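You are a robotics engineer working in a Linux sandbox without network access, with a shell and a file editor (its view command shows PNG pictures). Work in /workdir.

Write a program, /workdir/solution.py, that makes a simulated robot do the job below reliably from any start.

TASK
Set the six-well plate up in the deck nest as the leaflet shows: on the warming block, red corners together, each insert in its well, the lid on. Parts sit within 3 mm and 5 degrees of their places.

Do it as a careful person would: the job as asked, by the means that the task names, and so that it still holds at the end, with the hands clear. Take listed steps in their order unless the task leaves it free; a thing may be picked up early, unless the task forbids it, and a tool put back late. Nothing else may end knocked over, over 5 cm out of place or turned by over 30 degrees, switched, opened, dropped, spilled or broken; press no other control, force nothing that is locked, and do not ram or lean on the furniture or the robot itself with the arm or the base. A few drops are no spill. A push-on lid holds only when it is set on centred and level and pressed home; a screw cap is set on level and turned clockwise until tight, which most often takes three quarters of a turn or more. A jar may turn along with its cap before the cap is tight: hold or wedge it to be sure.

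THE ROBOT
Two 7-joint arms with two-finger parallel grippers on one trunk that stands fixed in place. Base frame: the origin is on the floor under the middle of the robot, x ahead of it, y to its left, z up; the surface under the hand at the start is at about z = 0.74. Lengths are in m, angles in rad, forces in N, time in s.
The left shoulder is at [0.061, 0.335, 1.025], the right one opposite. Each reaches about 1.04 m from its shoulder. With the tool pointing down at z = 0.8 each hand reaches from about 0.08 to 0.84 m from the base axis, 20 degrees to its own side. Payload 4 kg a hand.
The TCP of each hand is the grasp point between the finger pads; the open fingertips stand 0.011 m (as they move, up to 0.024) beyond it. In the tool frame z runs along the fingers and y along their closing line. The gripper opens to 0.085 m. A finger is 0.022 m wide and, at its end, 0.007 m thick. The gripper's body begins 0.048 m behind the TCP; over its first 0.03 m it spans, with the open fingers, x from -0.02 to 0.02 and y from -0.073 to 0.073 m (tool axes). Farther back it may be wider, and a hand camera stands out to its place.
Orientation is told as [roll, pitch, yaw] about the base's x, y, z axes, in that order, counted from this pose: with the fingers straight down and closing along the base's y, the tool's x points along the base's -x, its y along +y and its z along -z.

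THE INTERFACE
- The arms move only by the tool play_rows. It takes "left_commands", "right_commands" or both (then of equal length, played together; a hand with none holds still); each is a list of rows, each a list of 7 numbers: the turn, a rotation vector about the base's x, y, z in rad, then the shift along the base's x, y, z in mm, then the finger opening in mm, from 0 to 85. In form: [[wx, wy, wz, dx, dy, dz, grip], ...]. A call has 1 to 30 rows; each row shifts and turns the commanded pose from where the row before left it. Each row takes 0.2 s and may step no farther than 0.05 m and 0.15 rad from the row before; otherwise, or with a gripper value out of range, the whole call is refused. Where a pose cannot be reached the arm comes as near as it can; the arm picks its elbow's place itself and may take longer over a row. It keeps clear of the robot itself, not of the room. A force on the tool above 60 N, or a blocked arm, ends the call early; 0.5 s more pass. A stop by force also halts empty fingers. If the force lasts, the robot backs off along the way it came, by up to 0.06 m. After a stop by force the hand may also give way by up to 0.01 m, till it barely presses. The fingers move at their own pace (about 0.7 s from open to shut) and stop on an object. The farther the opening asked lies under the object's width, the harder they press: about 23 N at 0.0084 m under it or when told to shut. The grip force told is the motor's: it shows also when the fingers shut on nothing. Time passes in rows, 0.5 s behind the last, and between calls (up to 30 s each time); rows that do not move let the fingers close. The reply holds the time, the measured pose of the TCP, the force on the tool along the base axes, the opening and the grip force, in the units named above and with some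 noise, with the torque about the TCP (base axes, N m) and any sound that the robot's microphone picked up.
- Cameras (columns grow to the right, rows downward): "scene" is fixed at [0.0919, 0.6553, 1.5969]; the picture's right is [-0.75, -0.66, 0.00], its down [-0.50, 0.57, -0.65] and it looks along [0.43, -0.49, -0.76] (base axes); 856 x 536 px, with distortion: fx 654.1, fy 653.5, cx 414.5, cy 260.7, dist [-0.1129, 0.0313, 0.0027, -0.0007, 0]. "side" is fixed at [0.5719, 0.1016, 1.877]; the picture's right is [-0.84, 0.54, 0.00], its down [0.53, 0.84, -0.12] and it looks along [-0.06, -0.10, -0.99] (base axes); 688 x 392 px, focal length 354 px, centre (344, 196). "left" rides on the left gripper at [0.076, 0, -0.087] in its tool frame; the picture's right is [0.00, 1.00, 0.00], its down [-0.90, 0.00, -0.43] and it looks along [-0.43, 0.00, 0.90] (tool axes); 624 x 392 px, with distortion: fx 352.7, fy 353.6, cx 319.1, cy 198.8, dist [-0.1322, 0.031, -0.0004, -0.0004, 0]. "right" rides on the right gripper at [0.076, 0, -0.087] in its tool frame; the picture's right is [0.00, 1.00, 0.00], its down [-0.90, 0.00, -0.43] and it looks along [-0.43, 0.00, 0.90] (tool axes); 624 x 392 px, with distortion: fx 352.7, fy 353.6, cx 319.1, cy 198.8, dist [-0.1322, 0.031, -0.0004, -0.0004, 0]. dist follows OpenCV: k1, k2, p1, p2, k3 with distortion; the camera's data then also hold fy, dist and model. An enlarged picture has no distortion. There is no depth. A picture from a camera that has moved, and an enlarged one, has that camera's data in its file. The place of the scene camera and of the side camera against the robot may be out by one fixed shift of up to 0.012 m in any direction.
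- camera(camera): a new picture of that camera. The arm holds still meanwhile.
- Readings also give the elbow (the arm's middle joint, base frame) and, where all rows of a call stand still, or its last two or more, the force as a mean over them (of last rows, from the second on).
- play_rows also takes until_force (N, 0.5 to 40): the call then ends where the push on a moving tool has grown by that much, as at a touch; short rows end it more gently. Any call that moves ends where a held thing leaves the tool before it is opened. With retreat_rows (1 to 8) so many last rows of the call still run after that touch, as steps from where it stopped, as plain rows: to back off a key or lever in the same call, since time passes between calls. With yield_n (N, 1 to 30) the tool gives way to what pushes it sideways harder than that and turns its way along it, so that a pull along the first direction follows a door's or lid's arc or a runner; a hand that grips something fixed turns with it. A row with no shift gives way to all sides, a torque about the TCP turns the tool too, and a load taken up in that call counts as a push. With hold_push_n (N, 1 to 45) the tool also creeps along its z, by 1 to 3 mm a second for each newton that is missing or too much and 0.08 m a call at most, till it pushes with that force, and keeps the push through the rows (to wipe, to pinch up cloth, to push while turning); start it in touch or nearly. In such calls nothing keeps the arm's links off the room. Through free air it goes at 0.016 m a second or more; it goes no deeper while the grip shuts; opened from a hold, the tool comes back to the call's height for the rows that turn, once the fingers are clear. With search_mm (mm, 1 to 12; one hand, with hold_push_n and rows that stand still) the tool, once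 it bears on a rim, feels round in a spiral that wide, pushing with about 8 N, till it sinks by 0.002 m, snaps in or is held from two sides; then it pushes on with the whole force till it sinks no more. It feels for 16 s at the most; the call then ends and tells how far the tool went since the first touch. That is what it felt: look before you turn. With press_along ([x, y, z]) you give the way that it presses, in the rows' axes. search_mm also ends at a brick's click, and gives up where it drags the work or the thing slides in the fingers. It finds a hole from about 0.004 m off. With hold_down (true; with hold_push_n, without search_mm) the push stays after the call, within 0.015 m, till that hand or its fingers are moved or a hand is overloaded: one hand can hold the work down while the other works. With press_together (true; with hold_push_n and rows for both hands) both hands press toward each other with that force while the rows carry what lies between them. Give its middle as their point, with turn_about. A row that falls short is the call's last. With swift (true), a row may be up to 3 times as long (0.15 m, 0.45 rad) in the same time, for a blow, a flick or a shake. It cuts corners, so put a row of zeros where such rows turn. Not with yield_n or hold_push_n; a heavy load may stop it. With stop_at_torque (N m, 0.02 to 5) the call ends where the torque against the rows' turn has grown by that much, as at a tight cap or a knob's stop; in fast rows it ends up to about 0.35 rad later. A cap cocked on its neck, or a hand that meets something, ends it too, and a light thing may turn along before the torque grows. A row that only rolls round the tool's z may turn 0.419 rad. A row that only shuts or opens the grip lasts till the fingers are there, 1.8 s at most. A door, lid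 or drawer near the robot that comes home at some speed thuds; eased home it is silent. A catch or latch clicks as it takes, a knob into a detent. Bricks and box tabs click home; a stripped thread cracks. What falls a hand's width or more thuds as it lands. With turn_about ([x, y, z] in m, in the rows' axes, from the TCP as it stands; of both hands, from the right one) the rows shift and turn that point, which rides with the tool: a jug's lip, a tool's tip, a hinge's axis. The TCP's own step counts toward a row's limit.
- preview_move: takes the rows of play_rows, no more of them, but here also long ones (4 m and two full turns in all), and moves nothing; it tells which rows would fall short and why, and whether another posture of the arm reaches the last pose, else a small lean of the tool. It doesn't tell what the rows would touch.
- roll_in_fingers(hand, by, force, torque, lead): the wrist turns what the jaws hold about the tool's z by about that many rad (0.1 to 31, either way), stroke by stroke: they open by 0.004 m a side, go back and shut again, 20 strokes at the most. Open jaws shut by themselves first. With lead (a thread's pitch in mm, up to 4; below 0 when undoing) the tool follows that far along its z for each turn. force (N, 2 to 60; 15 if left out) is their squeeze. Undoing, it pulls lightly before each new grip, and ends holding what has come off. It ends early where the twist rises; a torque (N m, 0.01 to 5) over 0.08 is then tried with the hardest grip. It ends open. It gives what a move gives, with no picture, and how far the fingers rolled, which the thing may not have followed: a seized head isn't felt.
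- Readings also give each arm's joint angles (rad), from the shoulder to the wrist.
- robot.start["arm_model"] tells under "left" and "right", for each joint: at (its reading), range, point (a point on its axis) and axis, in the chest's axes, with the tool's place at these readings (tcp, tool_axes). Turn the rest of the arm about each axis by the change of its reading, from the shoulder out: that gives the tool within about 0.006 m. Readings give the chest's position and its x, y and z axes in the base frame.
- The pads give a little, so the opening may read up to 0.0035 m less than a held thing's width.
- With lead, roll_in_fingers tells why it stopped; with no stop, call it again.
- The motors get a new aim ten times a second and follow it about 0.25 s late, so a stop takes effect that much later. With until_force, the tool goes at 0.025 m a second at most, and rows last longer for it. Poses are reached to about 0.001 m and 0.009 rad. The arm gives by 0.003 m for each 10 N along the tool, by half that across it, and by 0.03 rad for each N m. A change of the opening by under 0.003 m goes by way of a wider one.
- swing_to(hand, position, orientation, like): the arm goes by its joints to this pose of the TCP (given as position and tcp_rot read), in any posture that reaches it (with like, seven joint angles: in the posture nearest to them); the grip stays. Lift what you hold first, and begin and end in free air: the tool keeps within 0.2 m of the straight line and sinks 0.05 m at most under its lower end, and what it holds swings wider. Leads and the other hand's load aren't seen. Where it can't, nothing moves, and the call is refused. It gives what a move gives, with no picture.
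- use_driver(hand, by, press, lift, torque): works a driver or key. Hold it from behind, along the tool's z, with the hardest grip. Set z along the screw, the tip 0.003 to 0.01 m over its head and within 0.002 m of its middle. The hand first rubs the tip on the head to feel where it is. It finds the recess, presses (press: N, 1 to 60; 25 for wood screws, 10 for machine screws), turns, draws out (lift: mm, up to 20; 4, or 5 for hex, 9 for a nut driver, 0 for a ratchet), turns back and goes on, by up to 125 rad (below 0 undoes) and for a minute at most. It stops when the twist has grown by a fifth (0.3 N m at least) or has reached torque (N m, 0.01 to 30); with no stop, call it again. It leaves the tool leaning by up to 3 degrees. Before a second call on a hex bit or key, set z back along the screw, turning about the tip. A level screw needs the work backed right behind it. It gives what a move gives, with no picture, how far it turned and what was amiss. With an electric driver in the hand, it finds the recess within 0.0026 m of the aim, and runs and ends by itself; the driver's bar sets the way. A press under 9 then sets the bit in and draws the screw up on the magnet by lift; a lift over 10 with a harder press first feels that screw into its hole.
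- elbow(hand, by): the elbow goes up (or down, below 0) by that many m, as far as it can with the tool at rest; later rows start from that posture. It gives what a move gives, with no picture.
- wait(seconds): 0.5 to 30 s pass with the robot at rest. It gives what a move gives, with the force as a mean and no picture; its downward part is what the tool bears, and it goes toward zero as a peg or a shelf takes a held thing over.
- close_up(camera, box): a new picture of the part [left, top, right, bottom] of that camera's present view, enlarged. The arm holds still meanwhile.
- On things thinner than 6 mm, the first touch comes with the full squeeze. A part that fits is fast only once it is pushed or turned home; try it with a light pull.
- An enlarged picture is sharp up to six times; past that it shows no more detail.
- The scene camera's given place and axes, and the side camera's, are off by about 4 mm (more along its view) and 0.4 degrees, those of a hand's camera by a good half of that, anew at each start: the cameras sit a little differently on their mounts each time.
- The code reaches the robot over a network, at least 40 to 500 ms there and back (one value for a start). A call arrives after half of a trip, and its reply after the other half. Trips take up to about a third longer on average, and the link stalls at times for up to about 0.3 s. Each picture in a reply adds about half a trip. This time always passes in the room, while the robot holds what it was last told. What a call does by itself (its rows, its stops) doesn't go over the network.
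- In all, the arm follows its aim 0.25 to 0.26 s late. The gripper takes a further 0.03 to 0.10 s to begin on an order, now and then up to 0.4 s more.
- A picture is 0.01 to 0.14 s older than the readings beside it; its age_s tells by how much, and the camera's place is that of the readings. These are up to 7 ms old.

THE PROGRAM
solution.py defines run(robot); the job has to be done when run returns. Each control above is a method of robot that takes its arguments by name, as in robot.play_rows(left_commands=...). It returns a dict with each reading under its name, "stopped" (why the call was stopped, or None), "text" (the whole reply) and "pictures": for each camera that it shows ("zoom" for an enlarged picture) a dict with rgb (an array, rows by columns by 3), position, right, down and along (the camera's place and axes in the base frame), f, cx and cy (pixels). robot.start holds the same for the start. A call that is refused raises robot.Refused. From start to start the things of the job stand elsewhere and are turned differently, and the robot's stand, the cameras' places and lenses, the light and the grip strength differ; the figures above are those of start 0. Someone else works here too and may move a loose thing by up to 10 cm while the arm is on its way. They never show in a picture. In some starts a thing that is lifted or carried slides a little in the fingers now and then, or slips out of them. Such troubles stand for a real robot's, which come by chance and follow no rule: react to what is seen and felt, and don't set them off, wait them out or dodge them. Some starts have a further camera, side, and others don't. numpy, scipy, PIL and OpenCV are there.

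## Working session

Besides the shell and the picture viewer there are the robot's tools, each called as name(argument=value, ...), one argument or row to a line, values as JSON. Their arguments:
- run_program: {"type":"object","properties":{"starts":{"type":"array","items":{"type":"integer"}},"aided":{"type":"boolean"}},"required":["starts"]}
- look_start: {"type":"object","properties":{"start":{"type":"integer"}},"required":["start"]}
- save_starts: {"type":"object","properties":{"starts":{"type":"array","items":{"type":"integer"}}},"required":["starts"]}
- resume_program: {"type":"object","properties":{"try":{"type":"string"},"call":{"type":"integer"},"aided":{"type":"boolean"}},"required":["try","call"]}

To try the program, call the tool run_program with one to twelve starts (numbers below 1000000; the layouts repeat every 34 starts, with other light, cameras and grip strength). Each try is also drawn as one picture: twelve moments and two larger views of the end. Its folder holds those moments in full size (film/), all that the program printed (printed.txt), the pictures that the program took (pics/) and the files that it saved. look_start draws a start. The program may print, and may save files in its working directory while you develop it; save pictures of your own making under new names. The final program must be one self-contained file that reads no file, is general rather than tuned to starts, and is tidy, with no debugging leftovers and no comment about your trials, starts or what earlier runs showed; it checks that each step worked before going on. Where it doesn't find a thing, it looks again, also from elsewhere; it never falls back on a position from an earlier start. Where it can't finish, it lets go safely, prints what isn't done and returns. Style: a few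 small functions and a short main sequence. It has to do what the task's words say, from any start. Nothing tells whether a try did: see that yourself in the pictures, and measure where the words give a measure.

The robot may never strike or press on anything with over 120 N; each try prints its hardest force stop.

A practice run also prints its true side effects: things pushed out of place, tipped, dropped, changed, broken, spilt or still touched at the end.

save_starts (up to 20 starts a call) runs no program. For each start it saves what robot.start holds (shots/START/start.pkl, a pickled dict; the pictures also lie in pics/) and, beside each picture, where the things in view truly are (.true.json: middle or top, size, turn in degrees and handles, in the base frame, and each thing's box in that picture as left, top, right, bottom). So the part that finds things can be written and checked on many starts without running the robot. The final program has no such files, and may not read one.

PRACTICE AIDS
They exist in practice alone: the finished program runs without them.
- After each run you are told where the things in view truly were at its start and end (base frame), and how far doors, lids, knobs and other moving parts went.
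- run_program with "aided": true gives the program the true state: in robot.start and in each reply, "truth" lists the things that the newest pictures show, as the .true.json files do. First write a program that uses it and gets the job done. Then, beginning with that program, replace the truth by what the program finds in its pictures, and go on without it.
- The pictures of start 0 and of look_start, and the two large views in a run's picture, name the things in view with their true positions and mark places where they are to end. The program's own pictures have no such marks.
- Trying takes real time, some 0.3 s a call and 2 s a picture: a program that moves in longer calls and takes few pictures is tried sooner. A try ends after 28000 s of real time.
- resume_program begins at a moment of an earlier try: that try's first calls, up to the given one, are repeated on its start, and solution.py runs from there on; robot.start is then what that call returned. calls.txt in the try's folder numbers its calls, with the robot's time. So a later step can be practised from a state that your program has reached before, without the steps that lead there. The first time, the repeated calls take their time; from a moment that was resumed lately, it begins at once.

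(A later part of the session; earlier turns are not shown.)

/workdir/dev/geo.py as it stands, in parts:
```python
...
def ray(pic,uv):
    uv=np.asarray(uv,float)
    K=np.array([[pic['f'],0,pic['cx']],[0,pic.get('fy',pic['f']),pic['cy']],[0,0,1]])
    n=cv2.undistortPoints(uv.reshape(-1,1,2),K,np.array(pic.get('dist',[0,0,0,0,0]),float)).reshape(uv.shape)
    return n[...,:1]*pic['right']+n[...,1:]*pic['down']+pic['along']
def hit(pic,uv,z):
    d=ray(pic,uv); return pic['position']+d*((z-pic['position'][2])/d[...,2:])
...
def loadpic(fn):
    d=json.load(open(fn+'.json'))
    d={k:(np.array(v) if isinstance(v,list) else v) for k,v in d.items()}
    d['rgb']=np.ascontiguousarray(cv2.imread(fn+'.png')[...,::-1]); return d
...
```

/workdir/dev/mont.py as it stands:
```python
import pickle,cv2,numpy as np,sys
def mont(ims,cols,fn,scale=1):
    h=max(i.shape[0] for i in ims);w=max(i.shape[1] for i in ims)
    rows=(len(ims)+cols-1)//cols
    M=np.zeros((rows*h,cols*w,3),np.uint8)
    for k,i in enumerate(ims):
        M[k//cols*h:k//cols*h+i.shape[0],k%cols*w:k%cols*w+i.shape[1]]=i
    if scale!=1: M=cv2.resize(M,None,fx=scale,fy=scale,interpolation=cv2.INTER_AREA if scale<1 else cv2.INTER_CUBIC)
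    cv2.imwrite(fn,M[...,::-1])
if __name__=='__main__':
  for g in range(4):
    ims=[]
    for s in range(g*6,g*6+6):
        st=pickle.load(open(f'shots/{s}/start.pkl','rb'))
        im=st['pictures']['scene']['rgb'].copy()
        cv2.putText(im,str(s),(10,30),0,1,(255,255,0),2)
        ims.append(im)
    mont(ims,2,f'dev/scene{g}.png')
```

View /workdir/dev/a.png

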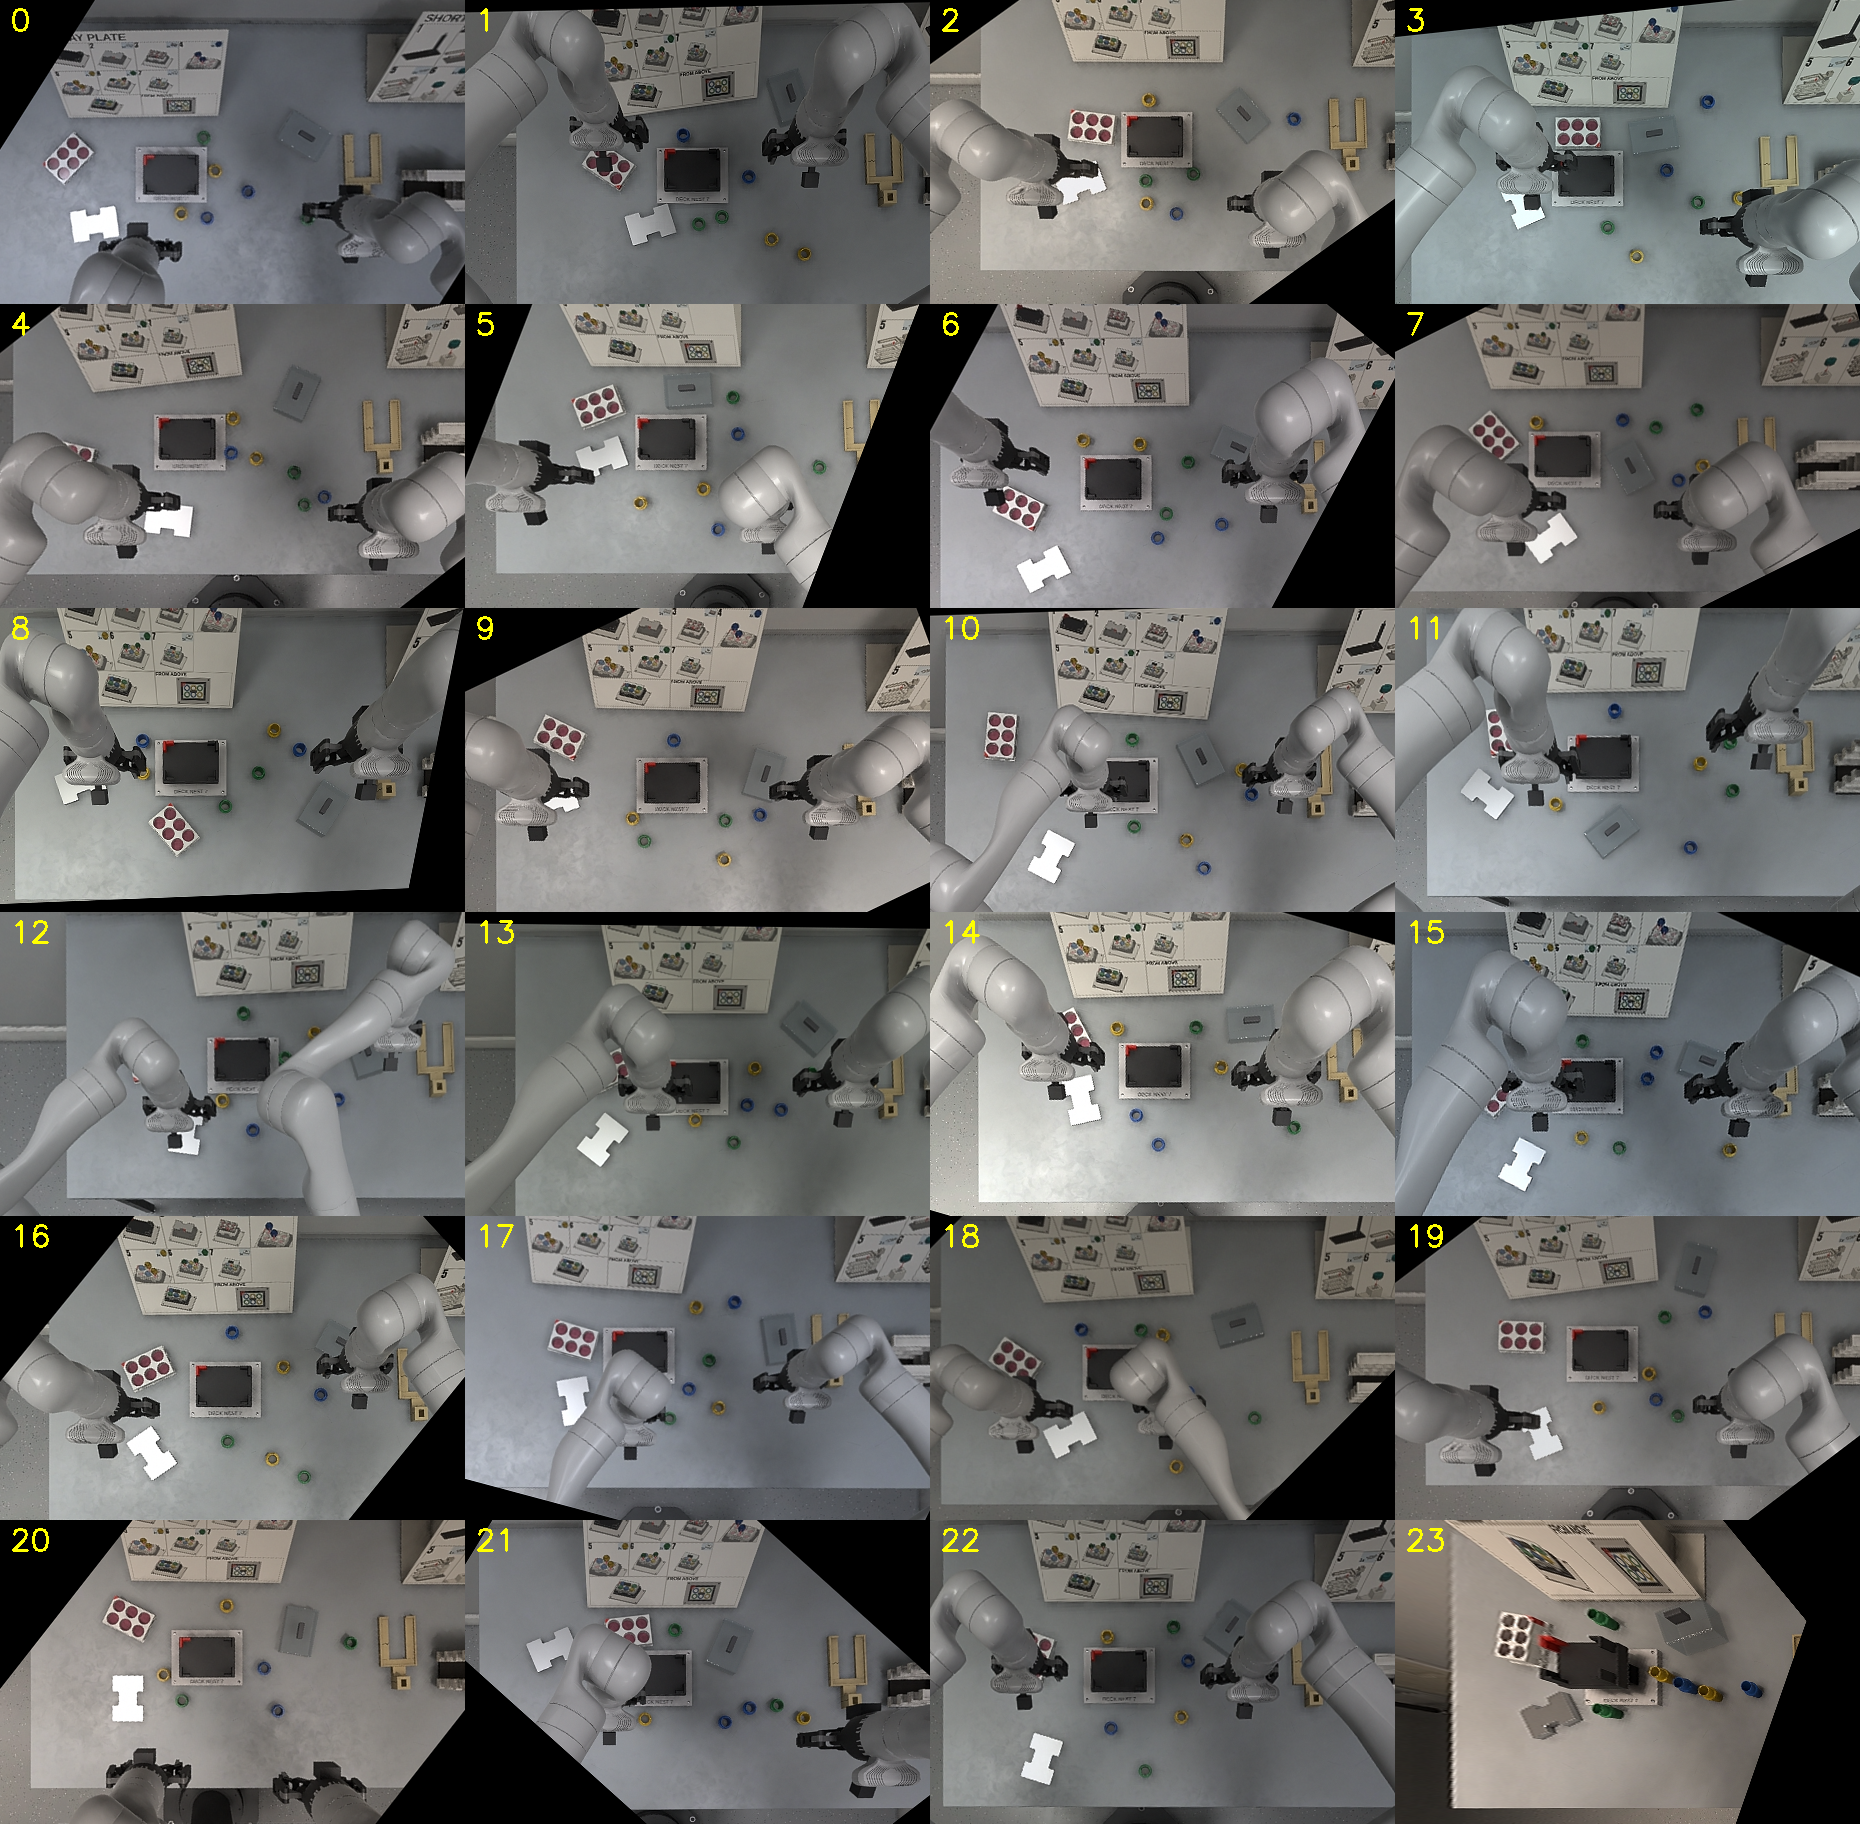

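```bash
cd /workdir; cat > dev/lib0.py <<'E'
import numpy as np, pickle, time, cv2
from scipy.spatial.transform import Rotation as Rot
R0=np.diag([-1.,1,-1])
def proj(pic,P):
    P=np.asarray(P,float)-pic['position']
    z=P@pic['along']; x=P@pic['right']/z; y=P@pic['down']/z
    if 'dist' in pic:
        k1,k2,p1,p2,k3=pic['dist']; r2=x*x+y*y; g=1+k1*r2+k2*r2*r2+k3*r2**3
        x,y=x*g+2*p1*x*y+p2*(r2+2*x*x), y*g+p1*(r2+2*y*y)+2*p2*x*y
    return np.stack([x*pic['f']+pic['cx'],y*pic.get('fy',pic['f'])+pic['cy']],-1)
class X:
    def __init__(s,robot): s.robot=robot; s.r=robot.start; s.g={'left':85,'right':85}
    def move(s,hand,p,rpy=(0,0,0),grip=None,step=0.04,**kw):
        r=s.r
        if grip is not None: s.g[hand]=grip
        p0=np.array(r[hand+'_position']); q0=Rot.from_euler('xyz',r[hand+'_tcp_rot'])
        d=np.array(p)-p0; w=(Rot.from_euler('xyz',rpy)*q0.inv()).as_rotvec()
        k=int(max(np.linalg.norm(d)/step,np.linalg.norm(w)/0.13))+1
        rows=[list(w/k)+list(d/k*1000)+[s.g[hand]]]*k
        s.r=r=s.robot.play_rows(**{hand+'_commands':rows},**kw)
        print(hand,np.round(p,4),np.round(rpy,3),'->',*[r[hand+k] for k in ('_position','_tcp_rot','_wrist_force','_finger_gap','_grasp_force')],r['stopped'])
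        return r
    def aim(s,hand,T,dist,pitch,yaw):
        R=Rot.from_euler('xyz',[0,pitch,yaw]).as_matrix()@R0
        al=R@np.array([-0.43,0,0.903])
        s.move(hand,np.array(T)-al*dist-R@np.array([0.076,0,-0.087]),(0,pitch,yaw))
    def zoom(s,hand,T,zs):
        pic=s.robot.camera(camera=hand)['pictures'][hand]
        for P,z in zip(T,zs):
            u,v=proj(pic,P); w=312/z; h=194/z
            try: s.robot.close_up(camera=hand,box=[u-w,v-h,u+w,v+h])
            except s.robot.Refused as e: print(e)
E
cat dev/lib0.py > solution.py; cat >> solution.py <<'E'
def run(robot):
    import os; print(os.getcwd(), os.path.exists('/workdir/dev/lib0.py'))
    x=X(robot)
    P=np.array([0.587,0.204,0.75]); a=np.radians(56); e=np.array([np.cos(a),np.sin(a),0]); n=np.array([-e[1],e[0],0])
    x.aim('left',P,0.26,0.445,0); x.zoom('left',[P,P-e*.05-n*.03,P+e*.05+n*.03],[2.4,6,6])
    x.aim('left',P,0.26,-0.6,-0.6); x.zoom('left',[P,P-e*.05+n*.04,P+e*.05+n*.04],[2.4,6,6])
    x.move('left',[0.45,0.25,1.0])
    B=np.array([0.422,0.089,0.745])
    x.aim('left',B,0.26,0.445,0); x.zoom('left',[B],[2.4])
    N=np.array([0.55,-0.03,0.77])
    x.aim('left',N,0.30,0.445,0); x.zoom('left',[N,N+[.04,.06,.01],N+[-.04,-.06,.01]],[2.0,6,6])
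    x.aim('left',N,0.30,-0.5,0); x.zoom('left',[N,N+[.04,.06,.01],N+[-.04,-.06,.01],N+[-.04,.06,.01]],[2.0,6,6,6])
    x.move('left',[0.45,0.3,1.0])
    I=np.array([0.553,-0.187,0.753])
    x.aim('right',I,0.2,0.445,0); x.zoom('right',[I],[5])
    x.aim('right',I,0.24,-0.65,0); x.zoom('right',[I],[6])
    L=np.array([0.772,-0.299,0.764])
    x.aim('right',L,0.3,-0.1,0); x.zoom('right',[L,L+[0,0,.015]],[2.6,6])
    x.aim('right',L,0.26,-0.65,0.3); x.zoom('right',[L,L+[0,0,.015],L+[-.05,-.06,-.01]],[2.4,6,6])
E
```

```text
(no output)
```

run_program(
  starts=[1],
  aided=true,
)

```text
start 1: the program ran to its end; ended at 33 s after 41 calls; force stops 0; side effects: none; picture: runs/004_start1/film.png
truly, at the start (base frame, m): warming block middle [0.422, 0.089, 0.745], turned -73.0 degrees; six-well plate middle [0.587, 0.204, 0.75], turned 56.0 degrees; blue well insert middle [0.669, -0.004, 0.753], turned 17.0 degrees; yellow well insert middle [0.378, -0.249, 0.753], turned 53.0 degrees; green well insert middle [0.421, -0.047, 0.753], turned 169.0 degrees; green well insert middle [0.441, -0.112, 0.753], turned -123.0 degrees; blue well insert middle [0.553, -0.187, 0.753], turned 42.0 degrees; yellow well insert middle [0.338, -0.341, 0.753], turned -63.0 degrees; deep lid middle [0.772, -0.299, 0.764], turned -162.0 degrees; leaflet middle [0.846, 0.01, 0.873], turned -82.0 degrees; cracked shelf middle [0.574, -0.567, 0.757], turned -178.0 degrees
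truly, at the end (base frame, m): warming block middle [0.422, 0.089, 0.745], turned -73.0 degrees; six-well plate middle [0.587, 0.204, 0.75], turned 56.0 degrees; blue well insert middle [0.669, -0.004, 0.753], turned 17.0 degrees; yellow well insert middle [0.378, -0.249, 0.753], turned 53.0 degrees; green well insert middle [0.421, -0.047, 0.753], turned 169.0 degrees; green well insert middle [0.441, -0.112, 0.753], turned -123.0 degrees; blue well insert middle [0.553, -0.187, 0.753], turned 42.0 degrees; yellow well insert middle [0.338, -0.341, 0.753], turned -63.0 degrees; deep lid middle [0.772, -0.299, 0.764], turned -162.0 degrees; cracked shelf middle [0.574, -0.567, 0.757], turned -178.0 degrees; leaflet middle [0.846, 0.01, 0.873], turned -82.0 degrees
/workdir/runs/004_start1 True
left [0.6183 0.204  0.8988] [0.    0.445 0.   ] -> [0.6176, 0.2026, 0.8974] [-0.005, 0.444, -0.005] [0.7, 1.0, 0.1] 0.0852 0.0 None
left [0.4937 0.2678 0.8518] [ 0.  -0.6 -0.6] -> [0.493, 0.2685, 0.8523] [-0.002, -0.598, -0.599] [-0.3, -0.6, -0.2] 0.0852 0.2 None
left [0.45 0.25 1.  ] [0 0 0] -> [0.4501, 0.2515, 1.0018] [-0.002, -0.003, 0.0] [1.1, -0.1, 0.7] 0.0852 0.2 None
left [0.4533 0.089  0.8938] [0.    0.445 0.   ] -> [0.455, 0.0869, 0.893] [0.007, 0.442, 0.002] [-0.2, 0.5, -0.6] 0.0852 0.1 None
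left [ 0.5813 -0.03    0.9588] [0.    0.445 0.   ] -> [0.5466, 0.0043, 0.9398] [-0.002, 0.443, 0.002] [-0.4, -0.4, 0.0] 0.0852 0.1 None
left [ 0.4153 -0.03    0.906 ] [ 0.  -0.5  0. ] -> [0.4148, -0.0309, 0.906] [0.0, -0.499, 0.002] [0.0, 0.1, 0.3] 0.0852 0.1 None
left [0.45 0.3  1.  ] [0 0 0] -> [0.4524, 0.3004, 1.001] [0.0, 0.002, -0.007] [-0.9, 0.5, 0.1] 0.0852 0.1 None
right [ 0.5843 -0.187   0.8418] [0.    0.445 0.   ] -> [0.5842, -0.1872, 0.8405] [0.001, 0.45, -0.002] [0.3, -0.2, -0.1] 0.0853 0.0 None
right [ 0.4528 -0.187   0.8398] [ 0.   -0.65  0.  ] -> [0.4522, -0.1865, 0.8414] [0.0, -0.654, 0.0] [-0.4, -0.6, 0.5] 0.0853 0.1 None
right [ 0.7009 -0.299   0.9417] [ 0.  -0.1  0. ] -> [0.6995, -0.3004, 0.9407] [0.004, -0.101, 0.003] [0.1, -0.3, -1.1] 0.0853 0.2 None
right [ 0.6593 -0.3339  0.86  ] [ 0.   -0.65  0.3 ] -> [0.6607, -0.333, 0.8612] [-0.003, -0.648, 0.293] [-0.4, 0.0, -0.7] 0.0853 0.1 None
```

```bash
cd /workdir; cat > dev/showpics.py <<'E'
import sys,glob; sys.path.insert(0,'/workdir/dev')
from mont import *
d=sys.argv[1]; pat=sys.argv[2] if len(sys.argv)>2 else '*'
a=int(sys.argv[3]) if len(sys.argv)>3 else 1; b=int(sys.argv[4]) if len(sys.argv)>4 else 9999
cols=int(sys.argv[5]) if len(sys.argv)>5 else 3; sc=float(sys.argv[6]) if len(sys.argv)>6 else 1
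import os
fs=[f for f in sorted(glob.glob(f'{d}/pics/*_{pat}.png')) if a<=int(os.path.basename(f).split('_')[0])<=b]
ims=[]
for f in fs:
    im=cv2.imread(f)[...,::-1].copy(); cv2.putText(im,os.path.basename(f)[:-4],(5,20),0,.7,(255,255,0),2); ims.append(im)
mont(ims,cols,'/workdir/dev/a.png',sc); print(len(ims))
E
python3 dev/showpics.py runs/004_start1 zoom 1 27; cp dev/a.png dev/b.png;  python3 dev/showpics.py runs/004_start1 zoom 28 99
```

```text
13
8
```

View /workdir/dev/b.png

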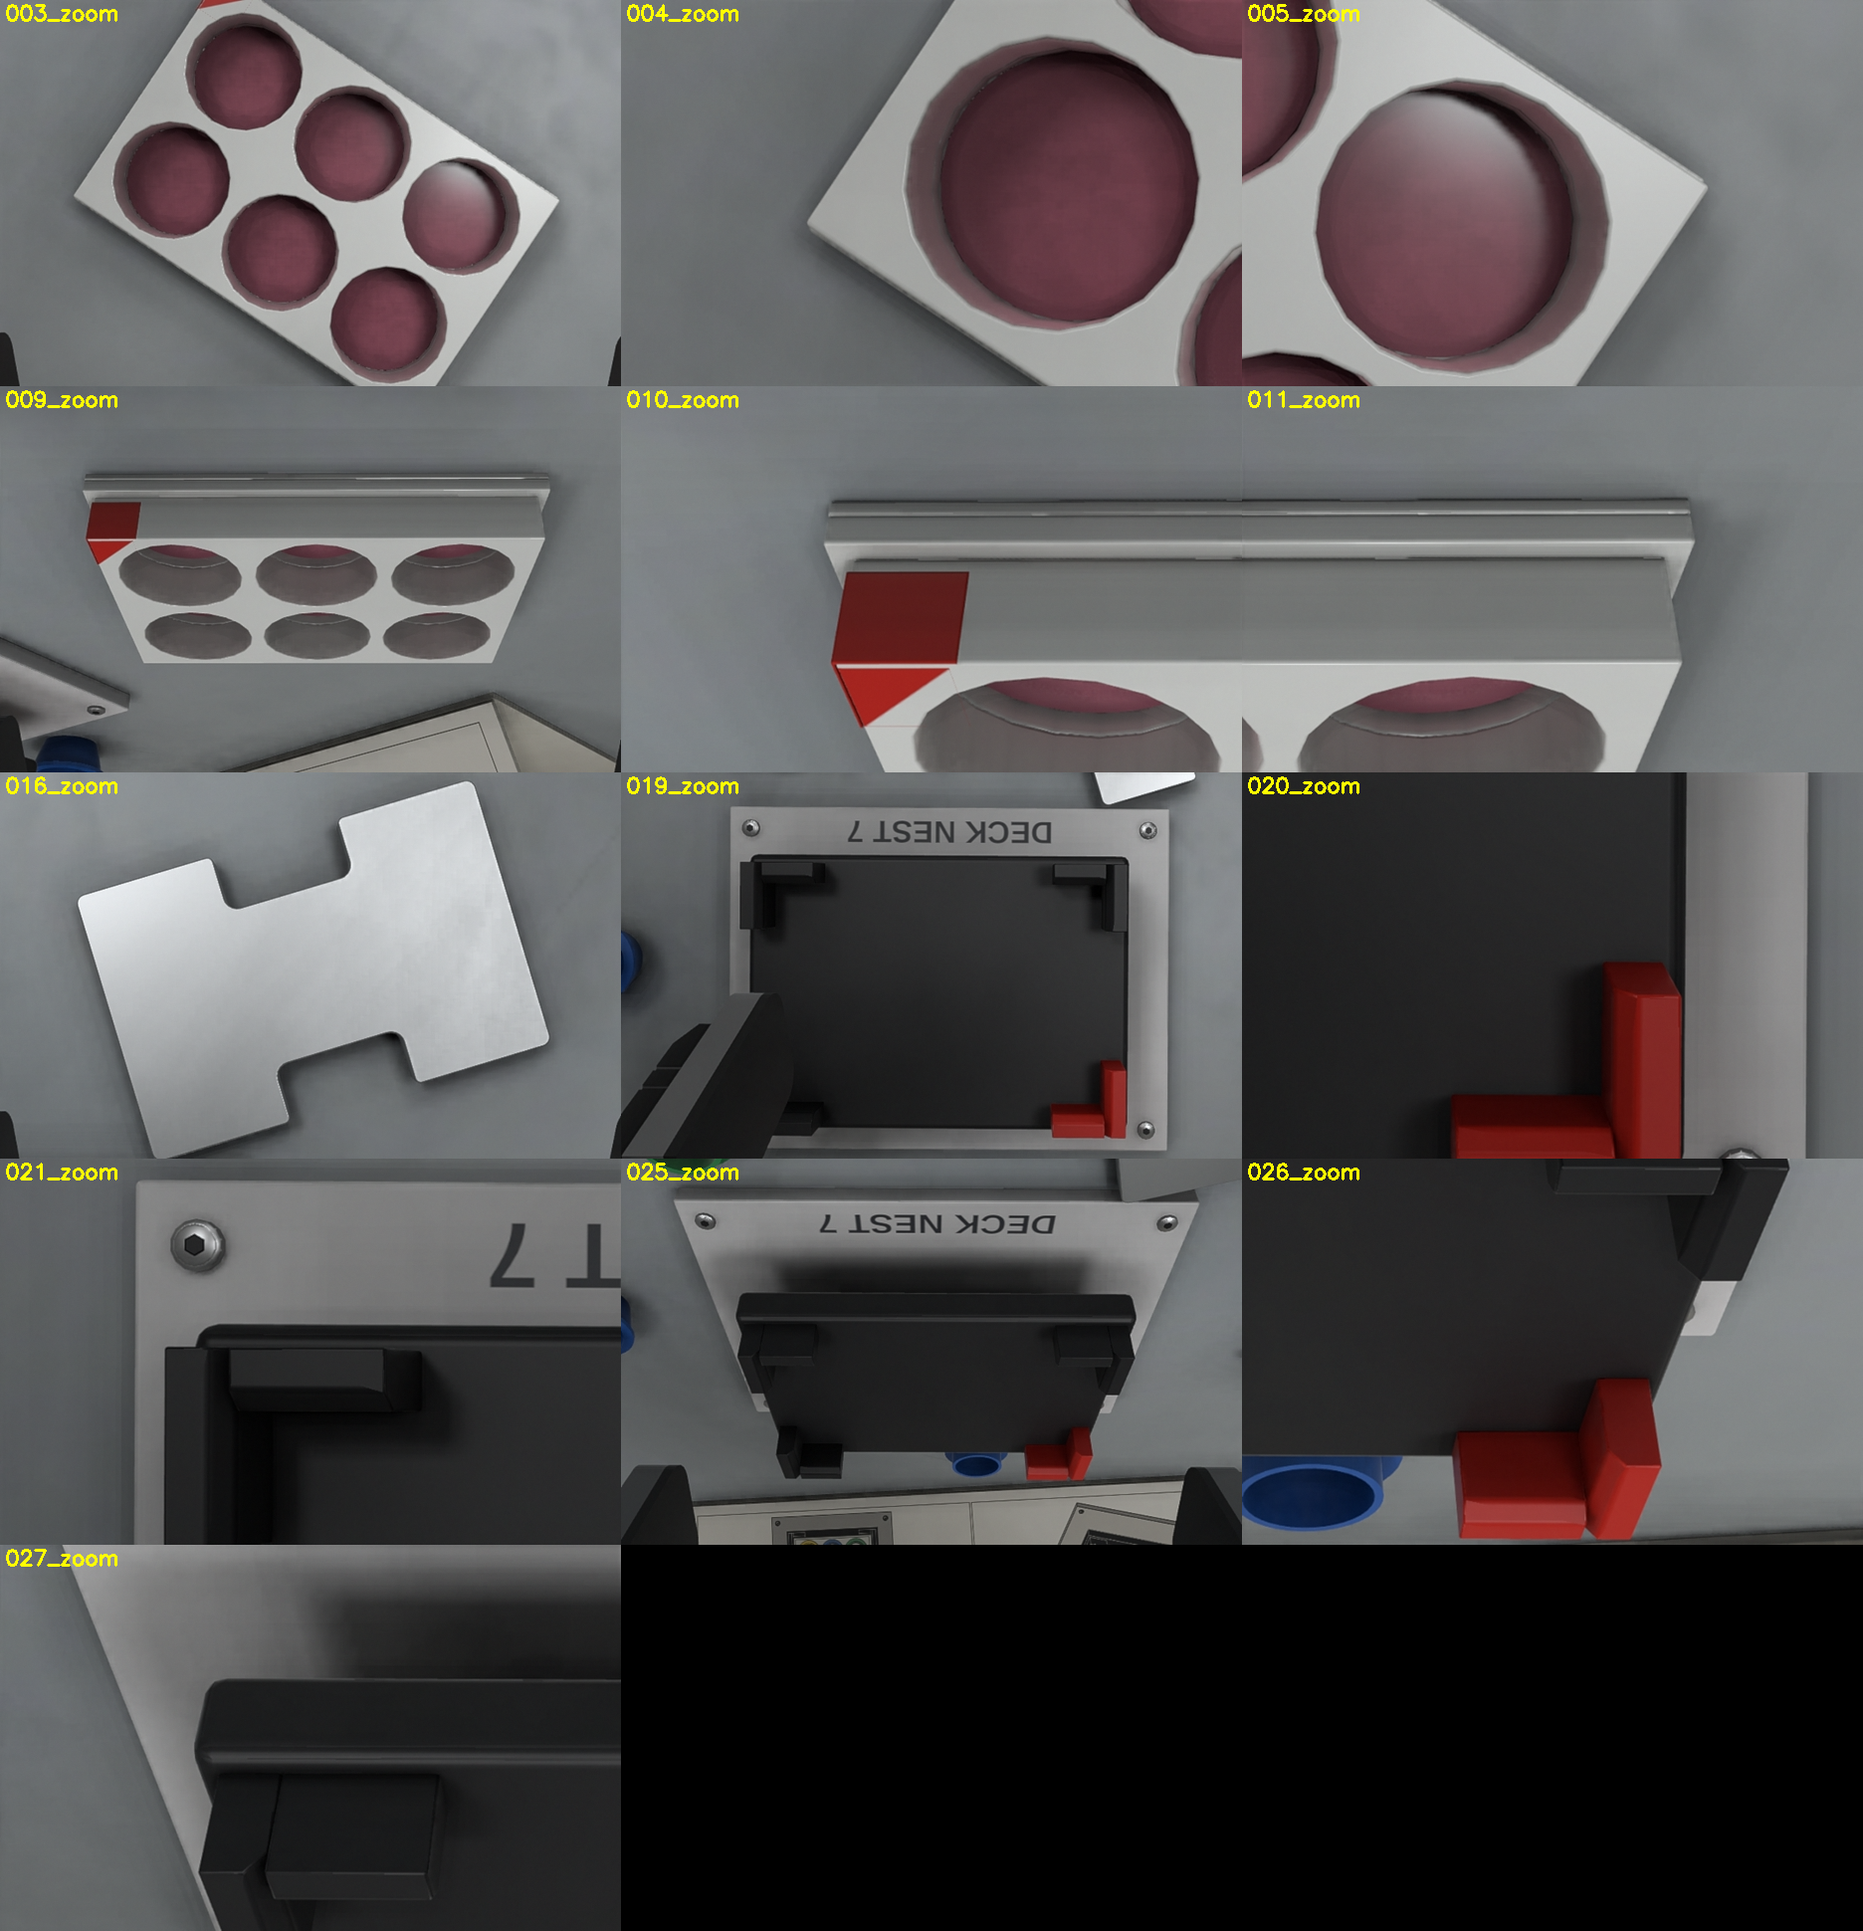

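View /workdir/dev/a.png

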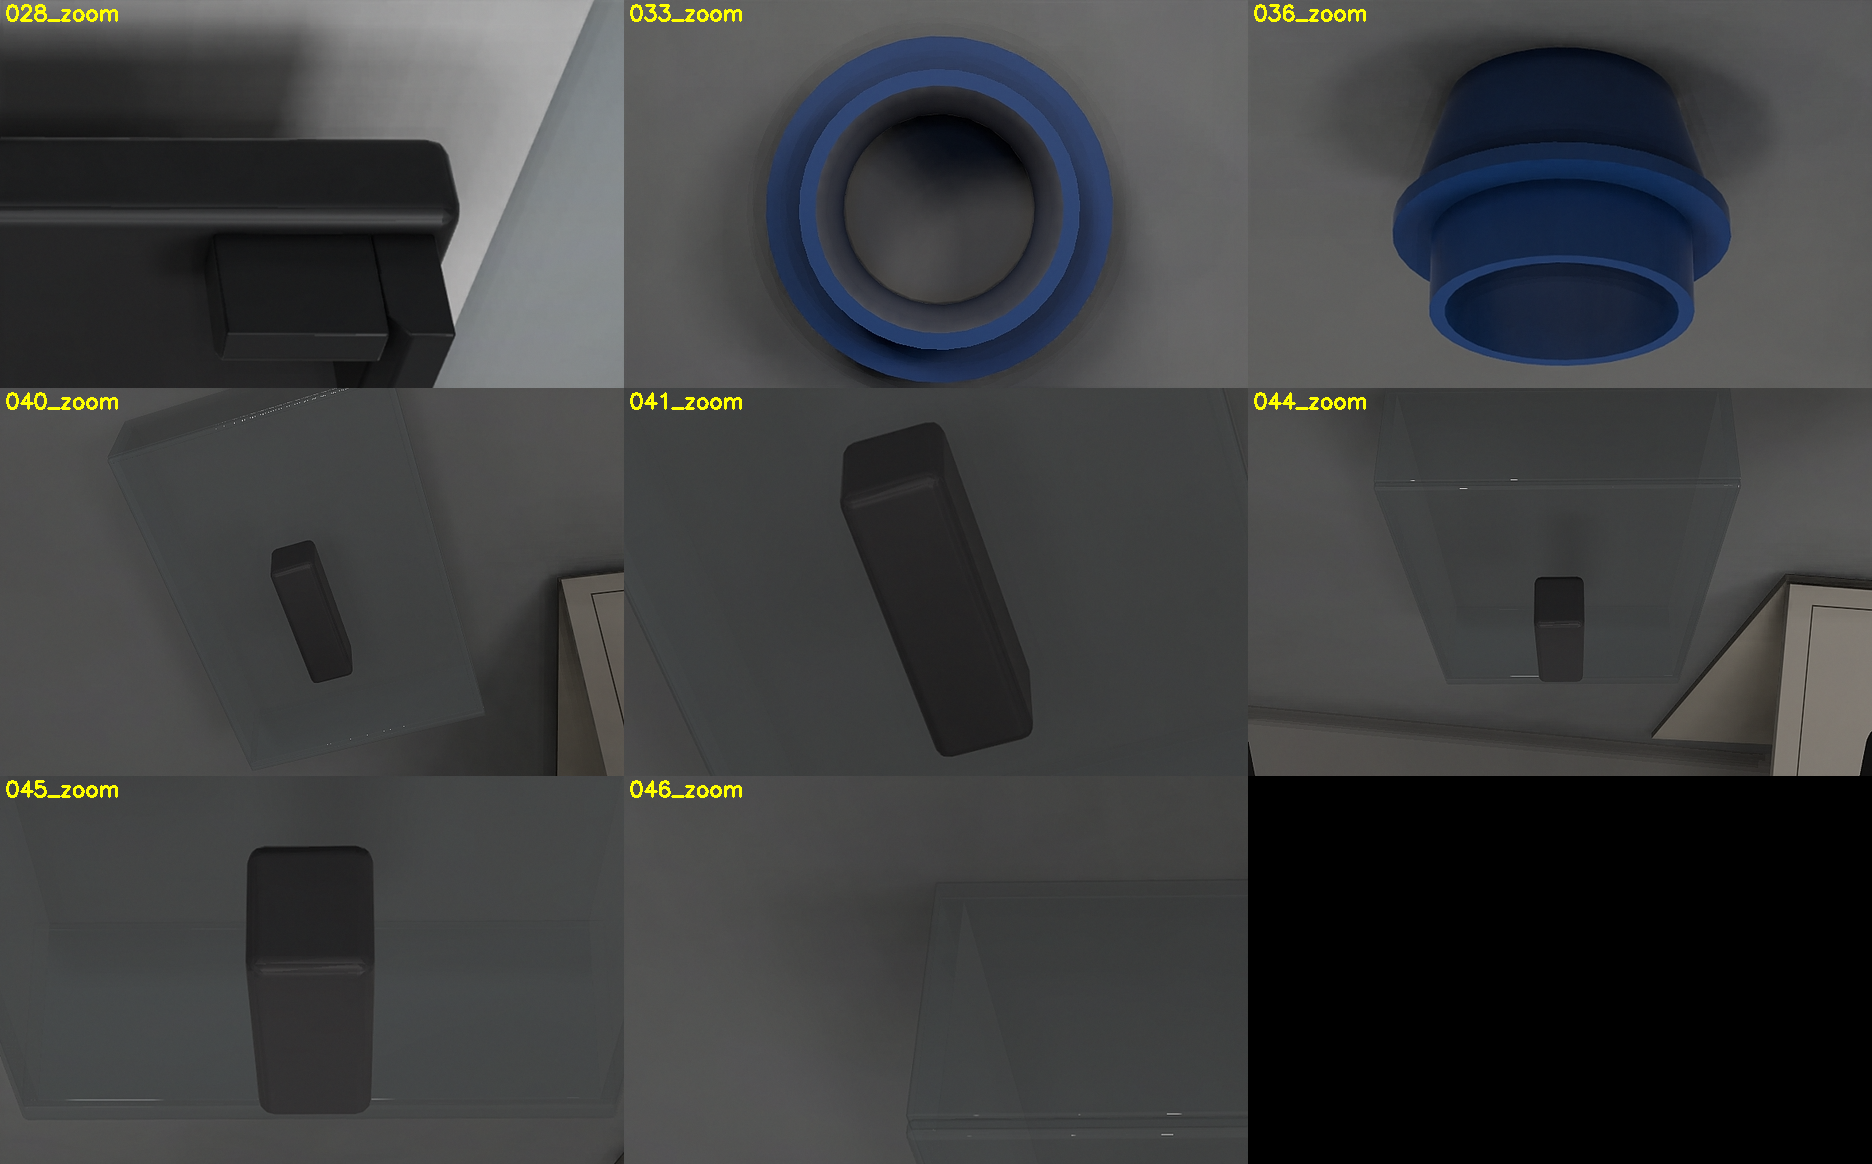

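```bash
cd /workdir; python3 - <<'E'
import sys; sys.path.insert(0,'dev')
from geo import *
np.set_printoptions(precision=2,suppress=True)
D='runs/004_start1/pics/'
P=lambda n: loadpic(D+f'{n:03d}_zoom')
def loc(p,c,deg):
    a=np.radians(deg); R=np.array([[np.cos(a),np.sin(a),0],[-np.sin(a),np.cos(a),0],[0,0,1]])
    return (np.array(p)-[*c,0.74])@R.T*1000
def tri(obs):
    A=np.zeros((3,3));b=np.zeros(3)
    for pic,uv in obs:
        d=ray(pic,np.array([uv],float))[0]; d/=np.linalg.norm(d); M=np.eye(3)-np.outer(d,d); A+=M; b+=M@pic['position']
    return np.linalg.solve(A,b)
def onplane(pic,uv,c,deg,axis,val):
    o=loc(pic['position'],c,deg); d=loc(pic['position']+ray(pic,np.array([uv],float))[0],c,deg)-o
    return o+d*(val-o[axis])/d[axis]
c=(0.587,0.204)
print('plate top corners',loc(hit(P(4),[[813-624,222]],0.76),c,56),loc(hit(P(5),[[1716-1248,188]],0.76),c,56))
print(loc(hit(P(3),[[74,197],[562,202]],0.76),c,56))
print('wells',loc(hit(P(3),[[245,72],[354,144],[464,217],[172,181],[281,254],[390,326],[113,181],[231,181]],0.76),c,56))
print('side',loc(hit(P(9),[[87,541-388],[548,541-388],[144,666-388],[494,666-388]],0.76),c,56))
print(loc(hit(P(10),[[836-624,666-388],[955-624,670-388],[866-624,730-388]],0.76),c,56),loc(hit(P(11),[[1690-1248,664-388]],0.76),c,56))
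print('skirt bottom',loc(hit(P(10),[[836-624,504-388]],0.74),c,56),loc(hit(P(11),[[1696-1248,501-388]],0.74),c,56))
y=loc(hit(P(10),[[836-624,504-388]],0.74),c,56)[0][1]
print('skirt top',onplane(P(10),[828-624,545-388],c,56,1,y),onplane(P(11),[1703-1248,543-388],c,56,1,y))
c=(0.422,0.089)
print('block',loc(hit(P(16),np.array([[77,902],[212,860],[230,915],[355,877],[339,824],[475,783],[553,1046],[419,1089],[403,1035],[277,1072],[292,1126]])-[0,776],0.75),c,-73))
c=(0.55,-0.03)
t=lambda a,b: loc(tri([(P(19),np.array(a)-[624,776]),(P(25),np.array(b)-[624,1164])]),(0,0),0)
print('screws',t([754,831],[708,1227]),t([1153,834],[1173,1228]))
print('base corners',t([734,811],[677,1206]),t([1175,814],[1205,1208]),t([1173,1156],[1116,1419]))
print('red',t([1131,1143],[1089,1486]),t([1131,1072],[1098,1461]),t([1057,1143],[1031,1486]),t([1056,1110],[1031,1452]))
print('near post',t([743,866],[741,1362]),t([1133,868],[1140,1362]))
print('deck',t([755,860],[741,1322]),t([1134,862],[1141,1324]))
c=(0.553,-0.187)
print('insert top',loc(hit(P(33),np.array([[799,209],[1080,209],[815,209],[1064,209],[940,69],[940,349]])-[624,0],0.766),c,0))
print('flange',loc(hit(P(33),np.array([[766,209],[1113,209]])-[624,0],0.756),c,0))
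print('foot in',loc(hit(P(33),np.array([[845,209],[1035,209]])-[624,0],0.74),c,0))
for uv,x in [([1561,256],-14),([1561,179],-14),([1561,158],-18),([1561,141],-18),([1561,47],-12)]: print(onplane(P(36),np.array(uv)-[1248,0],c,0,0,x))
for uv in [[1429,312],[1694,312],[1393,233],[1731,233],[1455,85],[1668,85],[1425,165],[1699,165]]: print(onplane(P(36),np.array(uv)-[1248,0],c,0,0,0))
c=(0.772,-0.299)
t=lambda a,b: loc(tri([(P(40),np.array(a)-[0,388]),(P(44),np.array(b)-[1248,388])]),c,18)
print('lid',t([108,459],[1374,487]),t([253,770],[1448,684]),t([485,713],[1678,683]))
t=lambda a,b: loc(tri([(P(41),np.array(a)-[624,388]),(P(45),np.array(b)-[0,776])]),c,18)
print('handle',t([840,505],[246,970]),t([945,474],[375,968]),t([940,760],[259,1114]),t([1036,733],[371,1114]),t([842,447],[247,848]),t([941,418],[374,846]))
E
```

```text
plate top corners [[-58.8  -40.23  20.  ]] [[63.88 40.04 20.  ]]
[[-58.89 -40.67  20.  ]
 [ 63.98  39.93  20.  ]]
wells [[-37.02  19.33  20.  ]
 [  2.32  19.59  20.  ]
 [ 42.04  19.78  20.  ]
 [-37.02 -20.19  20.  ]
 [  2.52 -20.16  20.  ]
 [ 41.85 -19.87  20.  ]
 [-51.8  -30.11  20.  ]
 [-22.24 -10.29  20.  ]]
side [[-60.07  39.26  20.  ]
 [ 63.83  38.72  20.  ]
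 [-59.69 -41.41  20.  ]
 [ 63.91 -41.86  20.  ]]
[[-60.35  39.03  20.  ]
 [-47.66  38.18  20.  ]
 [-60.2   25.76  20.  ]] [[63.67 39.19 20.  ]]
skirt bottom [[-62.57  41.49   0.  ]] [[66.57 41.69  0.  ]]
skirt top [-62.65  41.49   5.67] [66.58 41.49  5.63]
block [[ 62.83 -41.2   10.  ]
 [ 19.39 -41.39  10.  ]
 [ 19.07 -23.6   10.  ]
 [-21.14 -23.51  10.  ]
 [-21.21 -40.54  10.  ]
 [-64.97 -40.34  10.  ]
 [-64.24  44.18  10.  ]
 [-20.84  44.69  10.  ]
 [-21.    27.34  10.  ]
 [ 19.43  26.83  10.  ]
 [ 19.9   44.08  10.  ]]
screws [ 492.39 -118.74    9.31] [493.17  62.41   8.87]
base corners [ 483.19 -128.44    7.7 ] [484.    72.43   7.67] [639.63  72.02   8.14]
red [612.96  44.59  61.99] [586.38  44.15  62.12] [613.12  16.61  61.95] [605.68  16.9   47.28]
near post [ 509.72 -101.25   61.66] [510.05  44.8   61.18]
deck [ 506.86 -103.4    45.22] [507.31  47.46  45.56]
insert top [[  1.71 -14.37  26.  ]
 [  1.79  15.32  26.  ]
 [  1.71 -12.68  26.  ]
 [  1.79  13.63  26.  ]
 [-13.04   0.57  26.  ]
 [ 16.53   0.48  26.  ]]
flange [[  1.74 -18.81  16.  ]
 [  1.85  19.83  16.  ]]
foot in [[  1.84 -10.82   0.  ]
 [  1.9   12.07   0.  ]]
[-14.     0.18  27.64]
[-14.     0.17  18.49]
[-18.     0.17  18.11]
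[-18.     0.17  16.07]
[-12.     0.15   0.74]
[  0.   -14.45  27.75]
[ 0.   14.92 27.71]
[  0.   -18.8   17.96]
[ 0.   19.37 17.92]
[  0.   -12.26  -1.42]
[ 0.   12.68 -1.44]
[  0.   -15.45   9.23]
[ 0.   16.01  9.2 ]
lid [-63.46 -43.9   30.98] [ 66.56 -44.    32.46] [65.9  43.37 32.69]
handle [-19.98  -6.76  48.16] [-20.2    7.37  48.1 ] [22.88 -7.02 48.51] [22.14  7.09 48.9 ] [-20.16  -6.94  33.18] [-20.37   7.19  33.2 ]
```

```bash
cd /workdir; cat dev/lib0.py > solution.py; cat >> solution.py <<'E'
def run(robot):
    x=X(robot)
    h='left'
    def show(t,r): print(t,*[r[h+k] for k in ('_position','_tcp_rot','_wrist_force','_finger_gap','_grasp_force')],r['stopped'],r['clock'])
    def rows(rs,**kw):
        x.r=robot.play_rows(left_commands=rs,**kw); return x.r
    x.move(h,[0.42,0.3,0.82],(0,0,1.2))
    for i in range(3): show('zero',rows([[0,0,0,0,0,0,85]]))
    for i in range(3):
        r=robot.camera(camera=h); p=r['pictures'][h]; print(p['position'],p['right'],p['along'], r.get('left_position'), r.get('left_tcp_rot'))
    for d in [.3,.3,.3,.3,.3,-.3,-.3,-.3,-.3,-.3,1,1,-1,-1]: show(f'dx {d}',rows([[0,0,0,d,0,0,85]]))
    for d in [.3,.3,.3,-.3,-.3,-.3,1,-1]: show(f'dy {d}',rows([[0,0,0,0,d,0,85]]))
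    for d in [.004,.004,.004,-.004,-.004,-.004]: show(f'wz {d}',rows([[0,0,d,0,0,0,85]]))
    for k in range(2):
        x.move(h,[0.47,0.25,0.82],(0,0,1.2))
        for i in range(3): x.move(h,[0.42,0.3,0.80],(0,0,1.5))
    for g in [85,80,70,60,50,40,34,29,20,14,0]:
        x.move(h,[0.42,0.3,0.772],(0,0,1.5),grip=g); rows([[0,0,0,0,0,0,g]]*3)
        robot.camera(camera=h)
        r=rows([[0,0,0,0,0,-2,g]]*14,until_force=3); show(f'touch {g}',r)
        show('   then',rows([[0,0,0,0,0,0,g]]*2))
        x.move(h,[0.42,0.3,0.772],(0,0,1.5))
    print(r['text'])
    x.move(h,[0.42,0.3,0.85],(0,0,1.5),grip=29)
    r=robot.preview_move(left_commands=[[0,0,0,300,-400,0,29]]); print(r)
    r=robot.preview_move(left_commands=[[0,0,0,30,-40,0,29],[0,0,-3,0,0,0,29]]); print(r['text'])
    r=robot.preview_move(left_commands=[[0,0,0,30,-40,0,29],[0,0,2,0,0,0,29]]); print(r['text'])
E
```

```text
(no output)
```

run_program(
  starts=[1],
)

```text
start 1: the program ran to its end; ended at 106 s after 113 calls; force stops 0; side effects: none; picture: runs/005_start1/film.png
truly, at the start (base frame, m): warming block middle [0.422, 0.089, 0.745], turned -73.0 degrees; six-well plate middle [0.587, 0.204, 0.75], turned 56.0 degrees; blue well insert middle [0.669, -0.004, 0.753], turned 17.0 degrees; yellow well insert middle [0.378, -0.249, 0.753], turned 53.0 degrees; green well insert middle [0.421, -0.047, 0.753], turned 169.0 degrees; green well insert middle [0.441, -0.112, 0.753], turned -123.0 degrees; blue well insert middle [0.553, -0.187, 0.753], turned 42.0 degrees; yellow well insert middle [0.338, -0.341, 0.753], turned -63.0 degrees; deep lid middle [0.772, -0.299, 0.764], turned -162.0 degrees; leaflet middle [0.846, 0.01, 0.873], turned -82.0 degrees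; cracked shelf middle [0.574, -0.567, 0.757], turned -178.0 degrees
truly, at the end (base frame, m): warming block middle [0.422, 0.089, 0.745], turned -73.0 degrees; six-well plate middle [0.587, 0.204, 0.75], turned 56.0 degrees; blue well insert middle [0.669, -0.004, 0.753], turned 17.0 degrees; yellow well insert middle [0.378, -0.249, 0.753], turned 53.0 degrees; green well insert middle [0.421, -0.047, 0.753], turned 169.0 degrees; green well insert middle [0.441, -0.112, 0.753], turned -123.0 degrees; blue well insert middle [0.553, -0.187, 0.753], turned 42.0 degrees; yellow well insert middle [0.338, -0.341, 0.753], turned -63.0 degrees; deep lid middle [0.772, -0.299, 0.764], turned -162.0 degrees; cracked shelf middle [0.574, -0.567, 0.757], turned -178.0 degrees
 0.0145 0.0 None 97.3
left [0.42  0.3   0.772] [0.  0.  1.5] -> [0.4195, 0.3003, 0.7721] [-0.002, 0.0, 1.505] [-1.1, 0.8, 0.0] 0.0145 0.0 None
left [0.42  0.3   0.772] [0.  0.  1.5] -> [0.4199, 0.2999, 0.772] [-0.002, 0.0, 1.496] [0.7, 1.4, 0.2] 0.0 18.4 None
touch 0 [0.422, 0.2988, 0.7639] [0.0, 0.0, 1.496] [0.8, -0.3, 0.6] 0.0 18.8 stopped in row 6 (left hand): the force on the tool changed by as much as was asked; the commanded pose now lies on the row's line, as far along as the tool got 102.5
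   then [0.4219, 0.2997, 0.7638] [0.0, 0.0, 1.496] [-0.4, 0.2, 0.6] 0.0 18.6 None 103.5
left [0.42  0.3   0.772] [0.  0.  1.5] -> [0.42, 0.2998, 0.7718] [-0.002, 0.0, 1.496] [-0.7, 0.4, 0.2] 0.0 18.4 None
clock: 102.5
left_position: [0.422, 0.2988, 0.7639]
left_tcp_rot: [0.0, 0.0, 1.496]
left_wrist_force: [0.8, -0.3, 0.6]
left_wrist_torque: [0.04, 0.02, 0.01]
left_finger_gap: 0.0
left_grasp_force: 18.8
left_joint angles: [0.003, 0.634, -0.108, 2.133, 0.171, 0.382, 1.396]
left_elbow: [0.308, 0.3344, 1.3642]
right_position: [0.4857, -0.2441, 1.0396]
right_tcp_rot: [0.0, -0.001, 0.0]
right_wrist_force: [0.0, 0.5, -0.2]
right_wrist_torque: [-0.02, -0.01, 0.03]
right_finger_gap: 0.0853
right_grasp_force: 0.1
right_joint angles: [-0.478, 0.518, -1.091, 1.48, 0.463, 1.421, 2.515]
right_elbow: [0.2359, -0.4324, 1.3974]
left joints allow a turn about the tool's z of: [2.618, -5.76]
chest position: [0.0, -0.0001, 1.0248]
chest axes: [[1.0, 0.0, 0.0], [0.0, 1.0, 0.0], [0.0, 0.0, 1.0]]
stopped in row 6 (left hand): the force on the tool changed by as much as was asked; the commanded pose now lies on the row's line, as far along as the tool got
left [0.42 0.3  0.85] [0.  0.  1.5] -> [0.4236, 0.2974, 0.8483] [0.0, 0.0, 1.503] [-0.2, -0.1, -0.3] 0.0289 0.0 None
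{'stopped': None, 'text': 'left hand would fall short: row 1 (row 1: joint 4 at its end (1 is at the shoulder); short by 0.068 m and 0.0 rad; no clear posture reaches the last pose from here; it does with the tool turned by [-0.035, -0.524, 0.0] rad about the base axes)', 'left hand would fall short': 'row 1 (row 1: joint 4 at its end (1 is at the shoulder); short by 0.068 m and 0.0 rad; no clear posture reaches the last pose from here; it does with the tool turned by [-0.035, -0.524, 0.0] rad about the base axes)', 'pictures': {}}
left hand would fall short: row 2 (row 2: joint 6, 7 at its end (1 is at the shoulder); short by 0.001 m and 0.087 rad; another posture of the arm reaches the last pose)
every row is in reach
```

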